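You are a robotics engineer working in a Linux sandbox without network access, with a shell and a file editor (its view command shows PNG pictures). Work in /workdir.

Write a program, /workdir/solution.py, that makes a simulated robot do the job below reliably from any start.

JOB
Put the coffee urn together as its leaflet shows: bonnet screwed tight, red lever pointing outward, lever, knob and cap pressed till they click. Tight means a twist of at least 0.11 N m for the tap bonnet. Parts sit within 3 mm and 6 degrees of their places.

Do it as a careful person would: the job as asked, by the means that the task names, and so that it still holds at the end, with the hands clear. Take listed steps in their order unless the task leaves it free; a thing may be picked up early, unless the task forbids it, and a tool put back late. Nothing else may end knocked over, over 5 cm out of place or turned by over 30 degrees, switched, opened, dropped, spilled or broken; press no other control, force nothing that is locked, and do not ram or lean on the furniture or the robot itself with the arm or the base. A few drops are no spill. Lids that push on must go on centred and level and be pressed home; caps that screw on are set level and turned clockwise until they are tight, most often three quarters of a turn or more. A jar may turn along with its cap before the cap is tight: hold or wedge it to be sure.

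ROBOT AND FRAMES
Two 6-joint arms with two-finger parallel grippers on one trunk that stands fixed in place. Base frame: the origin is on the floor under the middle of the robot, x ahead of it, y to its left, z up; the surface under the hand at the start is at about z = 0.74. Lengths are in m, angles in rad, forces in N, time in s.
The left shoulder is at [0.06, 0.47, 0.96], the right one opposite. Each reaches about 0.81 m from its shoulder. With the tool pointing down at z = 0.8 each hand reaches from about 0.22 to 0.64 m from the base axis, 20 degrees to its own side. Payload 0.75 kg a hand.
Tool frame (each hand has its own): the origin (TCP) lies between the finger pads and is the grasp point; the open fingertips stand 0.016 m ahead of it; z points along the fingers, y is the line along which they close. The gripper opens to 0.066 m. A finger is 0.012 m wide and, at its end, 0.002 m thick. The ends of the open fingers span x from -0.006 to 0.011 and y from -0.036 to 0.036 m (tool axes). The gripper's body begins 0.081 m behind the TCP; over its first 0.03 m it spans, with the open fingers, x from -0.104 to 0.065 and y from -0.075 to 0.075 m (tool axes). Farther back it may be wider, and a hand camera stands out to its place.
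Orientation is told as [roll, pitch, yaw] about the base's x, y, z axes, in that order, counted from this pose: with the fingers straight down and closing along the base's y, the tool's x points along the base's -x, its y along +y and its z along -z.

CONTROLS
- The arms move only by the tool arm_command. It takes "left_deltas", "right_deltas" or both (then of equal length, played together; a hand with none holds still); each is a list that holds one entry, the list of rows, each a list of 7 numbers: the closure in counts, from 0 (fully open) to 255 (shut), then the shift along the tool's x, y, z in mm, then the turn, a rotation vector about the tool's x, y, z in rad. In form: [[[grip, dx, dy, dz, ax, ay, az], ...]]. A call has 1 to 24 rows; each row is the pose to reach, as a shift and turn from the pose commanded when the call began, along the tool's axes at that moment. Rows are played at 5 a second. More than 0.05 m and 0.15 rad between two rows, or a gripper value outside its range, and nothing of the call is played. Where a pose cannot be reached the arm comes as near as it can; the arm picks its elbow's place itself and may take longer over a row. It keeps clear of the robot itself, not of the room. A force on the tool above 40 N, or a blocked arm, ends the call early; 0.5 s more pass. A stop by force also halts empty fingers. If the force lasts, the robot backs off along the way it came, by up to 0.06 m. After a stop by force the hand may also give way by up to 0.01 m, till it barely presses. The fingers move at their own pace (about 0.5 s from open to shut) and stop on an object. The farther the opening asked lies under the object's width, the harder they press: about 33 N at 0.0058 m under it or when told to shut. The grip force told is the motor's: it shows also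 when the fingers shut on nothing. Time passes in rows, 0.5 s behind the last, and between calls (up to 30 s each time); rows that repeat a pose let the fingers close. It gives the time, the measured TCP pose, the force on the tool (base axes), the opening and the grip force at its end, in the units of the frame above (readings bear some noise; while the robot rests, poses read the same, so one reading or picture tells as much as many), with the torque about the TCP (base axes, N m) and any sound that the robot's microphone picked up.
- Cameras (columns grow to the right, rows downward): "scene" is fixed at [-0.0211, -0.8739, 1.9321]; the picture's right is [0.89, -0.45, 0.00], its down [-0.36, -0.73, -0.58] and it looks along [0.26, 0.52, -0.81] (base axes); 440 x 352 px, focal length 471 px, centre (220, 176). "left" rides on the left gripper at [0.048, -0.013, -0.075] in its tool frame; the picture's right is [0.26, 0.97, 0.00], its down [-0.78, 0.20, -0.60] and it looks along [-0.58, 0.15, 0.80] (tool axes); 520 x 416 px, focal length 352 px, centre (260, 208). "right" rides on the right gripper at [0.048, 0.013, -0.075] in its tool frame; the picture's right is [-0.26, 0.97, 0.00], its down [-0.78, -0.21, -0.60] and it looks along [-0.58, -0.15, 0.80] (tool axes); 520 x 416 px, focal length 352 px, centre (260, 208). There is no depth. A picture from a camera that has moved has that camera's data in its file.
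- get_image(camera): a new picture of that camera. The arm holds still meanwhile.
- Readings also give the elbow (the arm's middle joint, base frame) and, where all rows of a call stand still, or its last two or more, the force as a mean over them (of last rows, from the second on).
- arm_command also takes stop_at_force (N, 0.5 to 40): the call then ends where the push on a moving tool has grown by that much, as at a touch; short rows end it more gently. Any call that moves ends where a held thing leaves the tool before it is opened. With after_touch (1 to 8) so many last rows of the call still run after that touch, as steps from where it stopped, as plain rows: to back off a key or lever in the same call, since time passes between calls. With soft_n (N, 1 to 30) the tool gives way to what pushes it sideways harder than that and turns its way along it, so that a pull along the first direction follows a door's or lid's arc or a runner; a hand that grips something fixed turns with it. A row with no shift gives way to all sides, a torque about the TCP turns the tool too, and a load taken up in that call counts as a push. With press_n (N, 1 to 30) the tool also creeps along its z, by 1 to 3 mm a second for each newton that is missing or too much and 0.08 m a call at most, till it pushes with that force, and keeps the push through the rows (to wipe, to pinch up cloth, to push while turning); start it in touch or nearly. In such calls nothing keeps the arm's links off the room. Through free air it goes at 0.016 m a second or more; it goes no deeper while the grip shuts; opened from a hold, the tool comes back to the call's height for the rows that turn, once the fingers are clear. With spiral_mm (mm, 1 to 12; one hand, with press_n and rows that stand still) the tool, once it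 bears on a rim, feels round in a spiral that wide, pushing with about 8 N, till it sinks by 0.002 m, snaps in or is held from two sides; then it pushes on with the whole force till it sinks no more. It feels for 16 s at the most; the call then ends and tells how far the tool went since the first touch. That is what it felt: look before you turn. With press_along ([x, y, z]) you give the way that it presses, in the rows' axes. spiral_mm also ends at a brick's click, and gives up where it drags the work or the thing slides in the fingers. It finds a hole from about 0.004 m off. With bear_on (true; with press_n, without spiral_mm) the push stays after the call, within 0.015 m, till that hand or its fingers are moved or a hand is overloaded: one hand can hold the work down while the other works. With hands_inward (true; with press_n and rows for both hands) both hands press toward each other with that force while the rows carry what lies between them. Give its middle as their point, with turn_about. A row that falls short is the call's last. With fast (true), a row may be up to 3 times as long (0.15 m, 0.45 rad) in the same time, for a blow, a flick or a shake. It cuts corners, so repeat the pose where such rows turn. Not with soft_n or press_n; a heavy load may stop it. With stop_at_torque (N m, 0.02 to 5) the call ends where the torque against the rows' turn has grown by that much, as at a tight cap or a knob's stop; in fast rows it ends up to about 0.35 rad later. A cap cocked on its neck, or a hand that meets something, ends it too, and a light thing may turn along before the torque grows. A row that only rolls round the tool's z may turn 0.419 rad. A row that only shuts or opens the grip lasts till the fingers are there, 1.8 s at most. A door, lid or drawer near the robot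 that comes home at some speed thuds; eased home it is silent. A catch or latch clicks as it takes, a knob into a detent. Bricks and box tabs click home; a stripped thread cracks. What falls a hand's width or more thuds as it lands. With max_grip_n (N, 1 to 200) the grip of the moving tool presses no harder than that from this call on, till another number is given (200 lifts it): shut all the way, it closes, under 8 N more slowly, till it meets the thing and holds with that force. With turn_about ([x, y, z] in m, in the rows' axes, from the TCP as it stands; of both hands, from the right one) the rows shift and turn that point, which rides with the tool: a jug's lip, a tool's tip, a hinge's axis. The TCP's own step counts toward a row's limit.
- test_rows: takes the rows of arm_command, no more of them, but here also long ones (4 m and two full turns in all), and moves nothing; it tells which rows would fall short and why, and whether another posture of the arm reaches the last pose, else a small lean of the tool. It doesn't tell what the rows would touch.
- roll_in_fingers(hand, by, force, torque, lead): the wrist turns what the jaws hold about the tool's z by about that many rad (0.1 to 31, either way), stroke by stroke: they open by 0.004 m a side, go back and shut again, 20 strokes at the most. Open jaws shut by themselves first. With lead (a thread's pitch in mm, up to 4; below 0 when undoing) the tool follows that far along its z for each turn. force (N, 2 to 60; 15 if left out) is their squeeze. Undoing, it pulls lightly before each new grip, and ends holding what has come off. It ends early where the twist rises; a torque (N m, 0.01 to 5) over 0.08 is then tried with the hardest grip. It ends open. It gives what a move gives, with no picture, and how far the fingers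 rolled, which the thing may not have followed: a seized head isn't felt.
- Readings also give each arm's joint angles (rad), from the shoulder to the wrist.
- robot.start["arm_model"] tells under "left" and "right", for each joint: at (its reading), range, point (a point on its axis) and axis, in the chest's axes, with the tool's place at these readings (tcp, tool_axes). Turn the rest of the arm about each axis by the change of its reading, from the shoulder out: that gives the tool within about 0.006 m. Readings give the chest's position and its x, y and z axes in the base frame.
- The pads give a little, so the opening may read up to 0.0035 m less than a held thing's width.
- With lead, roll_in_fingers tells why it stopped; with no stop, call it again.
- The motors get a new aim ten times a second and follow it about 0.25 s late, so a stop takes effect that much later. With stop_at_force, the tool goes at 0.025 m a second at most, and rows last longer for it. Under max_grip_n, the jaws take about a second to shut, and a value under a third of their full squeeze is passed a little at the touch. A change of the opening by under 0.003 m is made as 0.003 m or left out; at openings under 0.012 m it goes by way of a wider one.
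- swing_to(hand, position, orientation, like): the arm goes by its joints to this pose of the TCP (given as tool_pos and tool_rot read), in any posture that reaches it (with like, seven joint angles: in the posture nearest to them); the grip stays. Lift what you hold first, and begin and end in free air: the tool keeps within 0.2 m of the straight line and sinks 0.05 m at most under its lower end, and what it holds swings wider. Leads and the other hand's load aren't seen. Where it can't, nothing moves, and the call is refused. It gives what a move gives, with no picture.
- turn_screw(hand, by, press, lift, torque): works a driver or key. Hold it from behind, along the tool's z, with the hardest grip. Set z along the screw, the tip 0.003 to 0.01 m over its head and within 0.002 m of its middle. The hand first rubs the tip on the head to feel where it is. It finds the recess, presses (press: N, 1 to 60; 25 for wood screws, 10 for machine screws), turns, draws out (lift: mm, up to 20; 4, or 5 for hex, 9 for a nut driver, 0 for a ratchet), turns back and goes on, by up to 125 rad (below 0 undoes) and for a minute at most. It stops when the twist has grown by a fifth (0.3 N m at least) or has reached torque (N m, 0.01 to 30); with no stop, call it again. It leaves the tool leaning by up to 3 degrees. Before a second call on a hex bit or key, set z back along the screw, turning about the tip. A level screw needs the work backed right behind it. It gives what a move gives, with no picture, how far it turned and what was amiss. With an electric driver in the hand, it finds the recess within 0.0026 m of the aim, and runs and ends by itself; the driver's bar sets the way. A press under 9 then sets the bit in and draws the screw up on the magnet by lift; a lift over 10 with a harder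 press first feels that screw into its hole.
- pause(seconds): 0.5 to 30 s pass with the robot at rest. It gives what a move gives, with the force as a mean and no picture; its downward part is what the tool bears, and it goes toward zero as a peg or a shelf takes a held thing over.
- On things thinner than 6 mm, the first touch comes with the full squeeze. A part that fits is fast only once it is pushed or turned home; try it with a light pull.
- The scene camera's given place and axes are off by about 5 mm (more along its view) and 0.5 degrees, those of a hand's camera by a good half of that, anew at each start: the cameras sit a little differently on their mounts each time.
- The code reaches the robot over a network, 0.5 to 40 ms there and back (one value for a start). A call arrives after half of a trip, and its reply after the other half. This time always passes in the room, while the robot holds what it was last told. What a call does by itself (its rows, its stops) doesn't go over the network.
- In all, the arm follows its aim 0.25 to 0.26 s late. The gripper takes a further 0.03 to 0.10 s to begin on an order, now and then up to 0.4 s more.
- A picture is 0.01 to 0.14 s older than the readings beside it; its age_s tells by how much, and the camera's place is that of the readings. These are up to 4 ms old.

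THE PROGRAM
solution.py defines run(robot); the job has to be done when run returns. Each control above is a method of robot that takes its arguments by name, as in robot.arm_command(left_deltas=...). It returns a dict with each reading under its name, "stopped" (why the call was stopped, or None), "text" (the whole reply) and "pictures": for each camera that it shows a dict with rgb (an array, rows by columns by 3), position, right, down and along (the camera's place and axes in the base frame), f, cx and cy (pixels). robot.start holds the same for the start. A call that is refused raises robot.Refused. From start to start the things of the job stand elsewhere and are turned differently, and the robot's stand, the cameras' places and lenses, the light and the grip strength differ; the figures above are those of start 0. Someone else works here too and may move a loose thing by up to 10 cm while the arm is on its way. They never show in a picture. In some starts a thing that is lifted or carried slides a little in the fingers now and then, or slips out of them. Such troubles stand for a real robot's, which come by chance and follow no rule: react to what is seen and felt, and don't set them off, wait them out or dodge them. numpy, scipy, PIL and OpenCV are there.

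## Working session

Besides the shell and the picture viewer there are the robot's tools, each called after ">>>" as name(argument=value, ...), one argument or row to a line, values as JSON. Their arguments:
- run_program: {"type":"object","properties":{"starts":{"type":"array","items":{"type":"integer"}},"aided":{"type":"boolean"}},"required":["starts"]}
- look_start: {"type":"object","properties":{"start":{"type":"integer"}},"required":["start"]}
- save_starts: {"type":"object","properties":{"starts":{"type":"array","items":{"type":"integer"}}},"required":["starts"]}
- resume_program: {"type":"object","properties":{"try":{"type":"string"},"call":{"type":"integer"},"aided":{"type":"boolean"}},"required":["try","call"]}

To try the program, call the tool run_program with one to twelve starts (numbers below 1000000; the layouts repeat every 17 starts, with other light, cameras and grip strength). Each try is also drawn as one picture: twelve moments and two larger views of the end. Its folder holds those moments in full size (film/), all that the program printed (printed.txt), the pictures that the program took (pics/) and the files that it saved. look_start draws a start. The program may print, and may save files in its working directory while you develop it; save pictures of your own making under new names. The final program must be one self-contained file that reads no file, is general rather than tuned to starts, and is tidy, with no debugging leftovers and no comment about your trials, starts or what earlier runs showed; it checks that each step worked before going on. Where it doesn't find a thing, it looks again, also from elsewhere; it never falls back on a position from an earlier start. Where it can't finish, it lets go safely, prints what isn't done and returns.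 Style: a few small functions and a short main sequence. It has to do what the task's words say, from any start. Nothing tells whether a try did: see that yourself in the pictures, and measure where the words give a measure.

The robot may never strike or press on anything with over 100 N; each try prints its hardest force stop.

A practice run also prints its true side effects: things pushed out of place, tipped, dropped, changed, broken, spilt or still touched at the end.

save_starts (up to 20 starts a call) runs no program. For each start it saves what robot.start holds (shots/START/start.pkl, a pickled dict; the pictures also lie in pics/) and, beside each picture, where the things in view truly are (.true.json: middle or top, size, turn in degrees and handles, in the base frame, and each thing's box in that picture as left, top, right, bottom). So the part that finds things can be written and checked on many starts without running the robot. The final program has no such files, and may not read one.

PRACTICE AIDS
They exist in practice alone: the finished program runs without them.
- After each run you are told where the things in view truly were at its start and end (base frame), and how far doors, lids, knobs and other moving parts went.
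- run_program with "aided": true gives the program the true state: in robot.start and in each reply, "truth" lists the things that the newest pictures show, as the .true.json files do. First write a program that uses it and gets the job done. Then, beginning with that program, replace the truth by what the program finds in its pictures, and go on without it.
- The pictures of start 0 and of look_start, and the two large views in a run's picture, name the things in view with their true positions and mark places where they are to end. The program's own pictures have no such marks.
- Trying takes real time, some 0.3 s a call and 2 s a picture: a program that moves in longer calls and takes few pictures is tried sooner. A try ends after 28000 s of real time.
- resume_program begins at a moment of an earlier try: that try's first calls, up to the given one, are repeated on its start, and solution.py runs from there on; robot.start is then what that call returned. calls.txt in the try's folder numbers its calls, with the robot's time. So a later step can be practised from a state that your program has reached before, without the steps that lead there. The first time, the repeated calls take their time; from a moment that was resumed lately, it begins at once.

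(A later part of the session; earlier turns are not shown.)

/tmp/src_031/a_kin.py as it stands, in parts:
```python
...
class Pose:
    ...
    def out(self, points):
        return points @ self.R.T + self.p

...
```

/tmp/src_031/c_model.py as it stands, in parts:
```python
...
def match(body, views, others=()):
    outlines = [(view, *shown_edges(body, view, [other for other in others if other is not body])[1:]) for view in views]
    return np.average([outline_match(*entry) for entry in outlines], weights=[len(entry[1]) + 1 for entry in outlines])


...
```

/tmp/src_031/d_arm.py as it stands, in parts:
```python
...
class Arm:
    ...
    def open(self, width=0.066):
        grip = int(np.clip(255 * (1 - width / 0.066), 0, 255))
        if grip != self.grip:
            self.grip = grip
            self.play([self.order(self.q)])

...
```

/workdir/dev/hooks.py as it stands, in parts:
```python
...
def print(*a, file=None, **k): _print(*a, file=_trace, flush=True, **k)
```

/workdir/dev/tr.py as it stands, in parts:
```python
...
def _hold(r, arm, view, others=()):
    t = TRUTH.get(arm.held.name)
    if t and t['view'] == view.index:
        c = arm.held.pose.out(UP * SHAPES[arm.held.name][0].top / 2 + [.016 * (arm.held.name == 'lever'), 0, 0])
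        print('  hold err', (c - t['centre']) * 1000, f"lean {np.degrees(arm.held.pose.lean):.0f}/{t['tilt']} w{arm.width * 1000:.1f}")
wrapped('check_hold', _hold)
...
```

View /workdir/view/a.png

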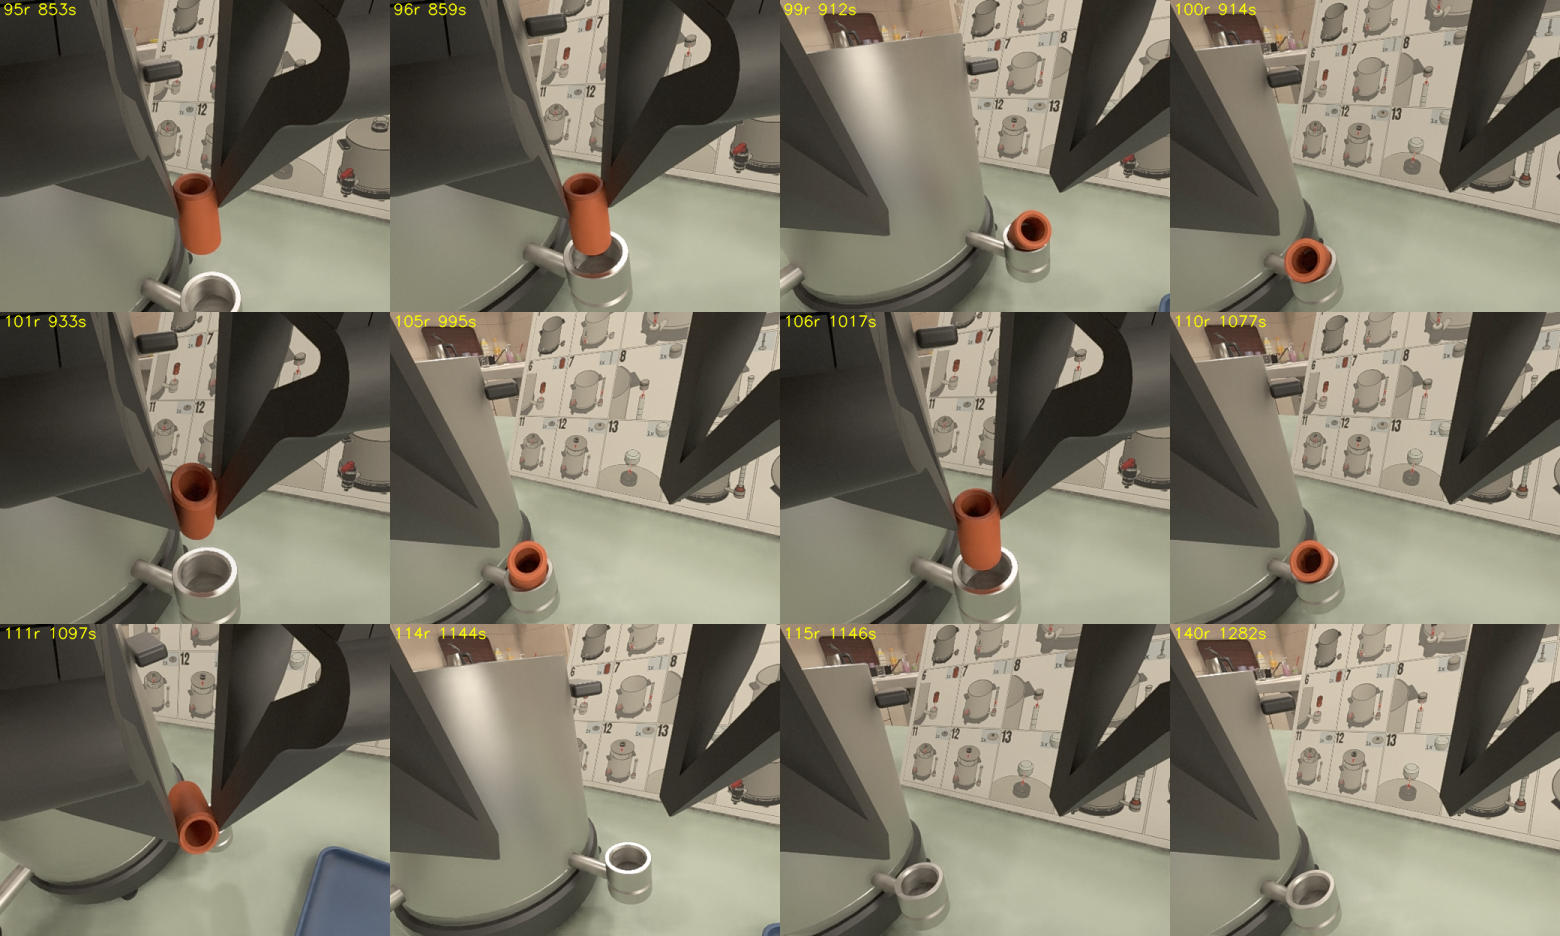

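```bash
cd /workdir/dev; cat > t47.py <<'E'
# seal pushes: height left and sideways offset along the hand's heading, per push
from rl import *
import re
for d in sorted(sum((glob.glob(f'/workdir/runs/{r}*/trace.txt') for r in sys.argv[1:]),[])):
    txt=open(d).read()
    if '== seal' not in txt: continue
    b=txt[txt.index('== seal'):txt.index('== tube') if '== tube' in txt else None];out=[]
    for l in b.split('\n'):
        m=re.match(r'  push r (\d+) left \[\s*(\S+)\s+(\S+)\s+(\S+)\].*w(\S+)',l)
        if m: out.append(f"{m[1]}:{float(m[4]):.0f}({float(m[2]):.0f},{float(m[3]):.0f})")
        elif l.startswith(' route') and 'None' in l: out.append('t'+l.split()[4])
        elif l.startswith(' engaged'): out.append(l.split()[1])
        elif l.startswith('  hold err'): out.append('e'+','.join(f'{float(x):.0f}' for x in re.findall(r'-?\d+\.\d',l)[:3])+'L'+l.split('lean ')[1].split()[0])
        elif l.startswith(' INSPECT'): out.append('=>'+l.split()[3]+'/tilt'+re.findall(r'tilt (\d+)',l)[0]+'\n     ')
    print(d.split('/')[-2][-3:],' '.join(out).rstrip())
E
python3 t47.py 023 027 028 029 | cut -c1-230
```

```text
t70 t20 e-1,1,2L0/0 e-1,0,3L0/1 h57.3 2:15(0,0) 5:13(0,-0) 4:11(-0,-1) 5:11(-0,-1) 8:9(-1,-2) 8:8(-1,-2) 9:6(-1,-3) 9:4(-1,-3) 9:3(-1,-3) 10:3(-1,-3) 13:2(-1,-3) 15:2(-2,-3) 17:1(-2,-3) 20:0(-2,-3) =>0.26/tilt1
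t76 e-1,-1,1L87/93 e-0,0,-2L1/179 t20 e-1,0,0L0/179 e-2,0,-0L0/180 h55.9 2:13(-1,1) 2:13(-1,1) 5:10(-1,0) 5:9(-2,0) 5:8(-2,0) 7:5(-2,0) 6:3(-3,0) 6:3(-3,0) 9:3(-2,-0) 12:3(-2,-0) 14:2(-3,-0) 17:0(-3,-2) =>0.17/tilt180
t78 t30 e1,1,1L1/0 e0,-0,1L1/0 h55.8 2:13(0,-0) 4:11(0,-1) 4:11(0,-1) 7:9(-0,-1) 7:8(-1,-1) 8:5(-1,-1) 7:3(-1,-1) 7:3(-1,-1) 10:3(-1,-1) 13:2(-1,-1) 15:2(-2,-2) 18:2(-2,-2) 20:2(-2,-2) 23:0(-3,-2) =>0.20/tilt1
t79 t30 e-4,-1,3L1/0 e-4,-1,4L1/0 h47.4 2:5(1,0) 4:4(1,0) 5:3(1,1) 7:1(-0,1) =>1.01/tilt0
      2:7(-0,0) 4:6(-0,0) 6:4(-1,0) 6:3(-1,0) 7:2(-2,1) 10:2(-2,1) 12:2(-2,0) 15:2(-2,0) 17:2(-2,0) 20:1(-3,0) 23:1(-3,-0) =>0.24/tilt2
t80 t30 e-6,4,6L2/1 e-6,3,6L0/2 h59.2 2:13(0,-0) 1:12(2,0) 4:10(2,0) 4:10(2,-0) 7:10(1,-0) 10:8(0,-1) 11:8(-0,-2) 13:7(-1,-2) 15:7(-1,-1) 17:6(-2,-1) 19:4(-2,-2) 19:4(-3,-2) 21:3(-3,-2) 24:3(-3,-2) 25:3(-4,-2) =>0.24/tilt0
t81 t30 t30 e-2,5,1L0/1 e-3,4,2L0/1 h57.3 2:15(0,-1) 4:13(-0,-2) 3:13(-0,-2) 6:11(-1,-2) 7:10(-1,-2) 8:8(-1,-3) 9:8(-1,-3) 12:8(-1,-3) 14:8(-1,-3) 17:7(-2,-2) 19:3(-5,-4) 16:0(-5,-4) =>0.75/tilt8
t82 t20 e2,-2,2L1/0 e2,-2,2L1/1 h55.4 2:12(1,-0) 3:11(1,-1) 4:11(1,-1) 7:9(0,-1) 7:7(-1,-0) 7:5(-1,-0) 7:4(-2,0) 8:4(-2,0) 11:4(-2,0) 14:3(-2,-0) 17:2(-2,-1) 18:2(-3,-2) 21:0(-3,-3) =>0.29/tilt1
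t84 t30 e-2,-0,2L0/1 e-2,0,2L0/1 h59.5 2:18(0,0) 5:17(0,0) 7:16(0,-0) 8:11(-2,-5) 5:4(-4,-11) =>4.82/tilt45
      e0,3,-1L5/17 h52.1 2:10(1,1) 4:9(1,1) 6:8(1,1) 8:8(1,1) 10:7(1,1) 12:7(1,1) 15:7(1,1) 18:6(-1,0) 19:3(-2,-1) 19:-5(-4,-6) =>1.29/tilt4
      =>1.28/tilt4
      2:8(0,-1) 5:8(1,-1) 7:7(0,-1) 10:6(-0,-1) 11:4(-1,-2) 11:3(-2,-2) 13:3(-2,-2) 16:3(-2,-2) 18:3(-3,-2) 21:-0(-3,-3) =>0.10/tilt0
t88 t30 e4,-1,1L1/0 e5,-1,2L1/1 h53.6 2:11(0,-0) 4:10(0,-1) 6:9(0,-2) 7:8(-0,-2) 9:7(-0,-2) 10:5(-1,-1) 11:3(-1,-1) 10:2(-1,-1) 12:1(-2,-1) 14:1(-1,-1) 17:1(-2,-1) 20:0(-2,-1) =>0.47/tilt1
t92 t40 e0,1,1L1/1 e1,0,2L1/1 h43.5 2:0(1,-1) =>3.57/tilt22
      e0,-0,1L4/7 h57.2 2:15(0,0) 4:12(-0,-0) 3:11(-0,-1) 5:11(-1,-1) 8:9(-2,-2) 8:7(-2,-2) 7:4(-2,-2) 6:2(-2,-2) 7:2(-1,-2) 10:2(-1,-2) 13:2(-1,-2) 16:2(-1,-2) 19:2(-2,-2) 21:-0(-2,-3) =>0.23/tilt2
t94 t20 e-1,1,4L0/0 e-1,0,4L0/1 h57.3 2:14(-0,0) 3:13(-0,0) 4:11(-0,0) 5:10(-1,-0) 6:9(-1,-0) 7:7(-2,-1) 7:6(-2,-1) 9:4(-2,-1) 9:4(-2,-1) 12:4(-2,-1) 14:4(-2,-1) 17:3(-2,-1) 20:3(-2,-1) 23:3(-3,-1) 25:2(-3,-1) =>0.29/tilt2
124 t30 e-3,-1,3L1/0 e-3,-1,3L1/0 h55.6 2:13(0,-0) 4:12(-0,-0) 5:11(-0,-0) 7:11(-0,-0) 9:10(-0,-1) 11:9(-1,-2) 12:1(-2,-4) =>0.37/tilt6
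125 t20 e2,-3,1L1/0 e1,-3,1L0/1 h55.4 2:13(1,1) 5:11(0,-0) 3:10(-0,-1) 6:8(-0,-1) 5:6(0,-1) 6:6(0,-1) 8:3(-0,-2) 7:2(-0,-2) 9:1(-0,-2) 11:1(-0,-2) 13:1(-0,-2) 16:1(-0,-2) =>0.41/tilt0
126 t40 e-1,-1,2L0/0 e-1,-1,1L1/0 h59.4 2:16(0,-1) 4:16(1,-3) 5:12(1,-7) 3:9(1,-11) 2:7(1,-13) 2:3(1,-14) 1:1(4,-13) =>3.98/tilt26
      e-0,-0,1L2/6 h56.8 2:14(1,-2) 3:9(1,-4) 0:8(1,-5) 2:8(2,-5) 4:5(2,-5) 2:3(2,-5) 3:3(2,-4) 6:3(2,-3) 9:3(2,-2) 11:2(2,-1) 14:1(1,-1) 15:0(0,-1) =>0.26/tilt4
127 e0,-0,-0L90/90 e1,-2,0L0/180 t20 e-1,-0,2L1/179 e-1,-1,2L1/179 h54.9 2:12(1,-0) 3:10(1,-0) 4:9(1,-1) 5:8(1,-1) 7:6(0,-1) 6:5(-0,-2) 9:3(-0,-2) 9:2(-0,-2) 10:2(-0,-2) 13:1(-0,-2) 15:1(-1,-2) =>0.41/tilt180
128 t30 e-2,-1,2L0/0 e-2,-1,3L1/0 h58.3 2:16(1,-0) 3:16(1,-0) 6:14(1,-3) 6:11(1,-6) 4:6(0,-10) =>4.95/tilt39
      e-0,1,2L1/12 h54.7 2:11(0,-0) 2:11(0,-0) 5:9(0,-1) 5:9(0,-1) 8:7(-0,-1) 8:6(-1,-1) 10:5(-1,-1) 12:4(-1,-0) 13:4(-2,-0) 15:1(-2,-1) =>0.83/tilt7
129 t30 e-0,0,2L1/1 e-1,0,2L1/1 h57.6 2:15(1,-0) 4:11(0,-2) 2:10(0,-2) 3:9(1,-2) 4:8(1,-2) 6:6(1,-2) 5:3(0,-3) 4:3(-0,-3) 7:3(-0,-3) 10:3(-0,-3) 13:2(-0,-3) 15:2(-1,-4) 18:2(-1,-4) 21:2(-1,-4) 23:1(-2,-4) =>0.36/tilt2
130 t30 e-4,-2,4L1/0 e-4,-2,3L1/0 h56.5 2:12(1,0) 1:12(1,0) 4:10(1,-0) 5:10(1,-1) 7:8(-0,-1) 7:7(-1,-2) 9:4(-1,-2) 7:2(-2,-2) 7:2(-2,-2) 10:2(-2,-2) 13:1(-2,-2) 15:0(-2,-2) =>0.38/tilt1
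131 t30 e-6,3,3L2/1 e-7,2,4L1/1 h55.6 2:9(-0,-0) 3:6(-0,0) 1:5(0,1) 3:3(0,1) 3:3(0,1) 5:1(-0,0) 6:1(-1,0) 9:1(-1,-0) =>1.58/tilt1
      2:3(-4,-1) 4:3(-5,-1) 7:3(-6,-1) 10:3(-6,-0) 13:3(-7,-1) 16:3(-7,-1) 18:3(-7,-1) 21:2(-8,-0) 24:2(-8,-0) 25:1(-8,-0) 25:1(-9,-0) =>0.34/tilt0
132 t30 e-4,4,3L0/0 e-5,4,2L1/0 h58.3 2:15(-0,-2) 1:14(0,-2) 3:14(0,-2) 6:12(0,-2) 6:11(0,-3) 8:10(-0,-3) 9:8(-0,-3) 10:6(-1,-4) 9:3(-2,-4) 8:3(-2,-5) 10:2(-2,-5) 13:2(-3,-5) 16:1(-3,-5) =>0.31/tilt1
139 t30 e3,-1,0L1/0 e3,-0,0L1/1 h57.2 2:14(-0,-1) 1:13(-0,-1) 2:12(-0,-1) 4:10(0,-2) 5:8(0,-2) 4:7(-0,-2) 6:4(-0,-2) 5:4(-1,-3) 7:4(-1,-3) 10:4(-1,-3) 13:4(-1,-3) 16:4(-1,-3) 19:3(-2,-3) 21:2(-2,-3) 23:2(-3,-3) 25:0(-3,-4) =>0.23/
143 t40 e-0,0,0L1/0 e-1,-0,1L1/1 h57.5 2:15(-1,-0) 2:14(-1,-1) 4:12(-1,-1) 4:11(-0,-0) 5:10(0,0) 7:10(0,0) 9:7(-1,0) 9:6(-1,-0) 9:5(-2,-1) 10:4(-2,-1) 13:3(-3,-2) 14:2(-3,-3) 16:1(-3,-4) =>0.10/tilt2
141 t30 e-4,-2,2L1/0 e-4,-2,2L1/0 h55.0 2:13(0,1) 3:10(-0,1) 3:10(-1,1) 6:10(-0,0) 8:8(-1,1) 9:8(-1,1) 11:7(-1,1) 13:6(-2,1) 15:3(-3,-1) 13:2(-3,-1) 13:1(-3,-2) 16:1(-3,-2) =>0.14/tilt0
144 e-0,-0,1L90/90 e1,-2,0L10/170 t20 e-1,-0,1L0/179 e-1,-0,1L0/180 h56.3 2:14(0,1) 3:14(0,1) 5:12(-0,-0) 6:12(-1,-1) 9:8(-2,-2) 6:6(-2,-3) 7:6(-2,-3) 9:3(-2,-4) 8:2(-2,-4) 9:2(-2,-4) 12:1(-1,-3) 14:1(-1,-3) 17:1(-2,-3) =>0.16/til
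145 t30 e-2,-0,3L0/0 e-1,-0,4L1/0 h58.3 2:17(0,0) 4:17(0,0) 7:16(0,-1) 8:16(0,-2) 11:5(-1,-9) =>5.04/tilt45
      e0,4,1L4/17 h44.0 2:3(1,1) 5:1(1,-0) =>2.13/tilt12
      2:10(-0,-2) 5:10(-0,-2) 8:7(-0,-3) 7:6(-1,-4) 8:5(-1,-4) 10:5(-1,-4) 13:5(-1,-4) 16:5(-1,-4) 19:4(-2,-3) 21:4(-2,-3) 23:2(-3,-4) 23:1(-3,-4) 25:1(-3,-5) =>0.18/tilt4
147 t30 e-4,-3,3L1/1 e-5,-2,3L1/0 h56.8 2:13(-0,-1) 1:13(-1,-1) 3:11(-1,-2) 3:11(-0,-2) 6:9(-1,-2) 6:7(-1,-2) 7:4(-1,-2) 5:4(-1,-2) 8:3(-1,-2) 10:3(-1,-2) 13:3(-1,-3) 15:2(-1,-3) 18:2(-2,-4) 20:0(-2,-4) =>0.14/tilt0
148 e-6,2,5L1/0 t40 e-7,2,4L2/1 e-6,2,4L1/1 h59.0 2:17(0,-1) 3:17(0,-1) 6:13(-1,-1) 3:12(-0,-1) 4:11(0,-1) 6:10(0,-0) 8:10(0,-0) 10:7(-1,-2) 9:5(-2,-3) 9:3(-2,-3) 10:3(-3,-3) 12:3(-3,-3) 15:3(-3,-3) 18:2(-3,-3) 20:2(-3,-3) 22:0(-4
149 t30 e-5,4,2L1/1 e-5,3,2L0/1 h59.4 2:14(0,-0) 2:12(0,0) 2:11(0,-0) 4:11(0,-0) 6:9(-0,-1) 7:9(-0,-1) 9:5(-2,-2) 6:4(-2,-2) 9:4(-2,-2) 12:4(-2,-3) 15:4(-3,-3) 17:3(-4,-4) 18:-1(-4,-5) =>0.11/tilt0
151 e0,-1,2L2/1 t30 e-1,-0,4L2/0 e-2,-1,3L1/2 h57.5 2:16(1,-0) 4:14(1,-0) 4:14(1,-1) 6:12(-0,-1) 7:11(-0,-2) 8:10(-1,-2) 9:9(-1,-2) 10:7(-2,-2) 10:6(-2,-2) 13:4(-2,-1) 13:4(-2,-1) 16:4(-3,-2) 18:4(-3,-2) 21:3(-3,-2) 23:3(-4,-3) 25
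156 t30 t30 e3,-1,0L1/0 e3,-1,0L1/1 h54.3 2:12(0,-1) 4:10(0,-2) 3:8(0,-2) 4:6(-0,-3) 3:4(-0,-3) 3:4(-0,-4) 6:4(-0,-4) 9:3(-0,-4) 12:3(-0,-5) 13:2(-1,-5) 16:2(-1,-5) 19:1(-1,-5) =>0.21/tilt2
```

```bash
cd /workdir; wc -l src/*.py; ls dev; ls runs | tail -20
```

```text
  162 src/a_kin.py
  175 src/b_view.py
  247 src/c_model.py
  137 src/d_arm.py
  329 src/e_plan.py
  123 src/f_find.py
  156 src/g_cell.py
  232 src/h_moves.py
  308 src/i_steps.py
   47 src/j_main.py
 1916 total
ba.py
ba0.pkl
ba1.pkl
ba2.py
base.py
cr.py
crop.py
data.py
dev
drops.py
e1.py
e2.py
e3.py
e4.py
e5.py
e6.py
em.py
fing.py
fing2.py
geo.py
hooks.py
jumps.py
kin.py
lay.py
lens.py
lst.py
m1.py
m2.py
m3.py
mk.sh
mock.py
mock2.py
mv.py
off.py
old_g_skills.txt
ortho.py
ov.py
phases.py
pv.py
rl.py
scatter.py
shapes0.py
sheet.py
shp.py
strict.py
sub.py
sv.py
t10.py
t11.py
t12.py
t13.py
t14.py
t15.py
t16.py
t17.py
t18.py
t19.py
t2.py
t20.py
t21.py
t22.py
t23.py
t24.py
t25.py
t26.py
t27.py
t28.py
t29.py
t3.py
t30.py
t31.py
t32.py
t33.py
t34.py
t35.py
t36.py
t37.py
t38.py
t39.py
t4.py
t40.py
t41.py
t42.py
t43.py
t44.py
t45.py
t46.py
t47.py
t5.py
t6.py
t7.py
t8.py
t9.py
t_cal.py
tr.py
upr.py
view
029_start141
029_start144
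029_start145
029_start147
029_start148
029_start149
029_start151
029_start156
030_start126
030_start128
030_start148
030_start151
031_start160
031_start161
031_start162
031_start163
031_start164
031_start165
031_start166
031_start167
```

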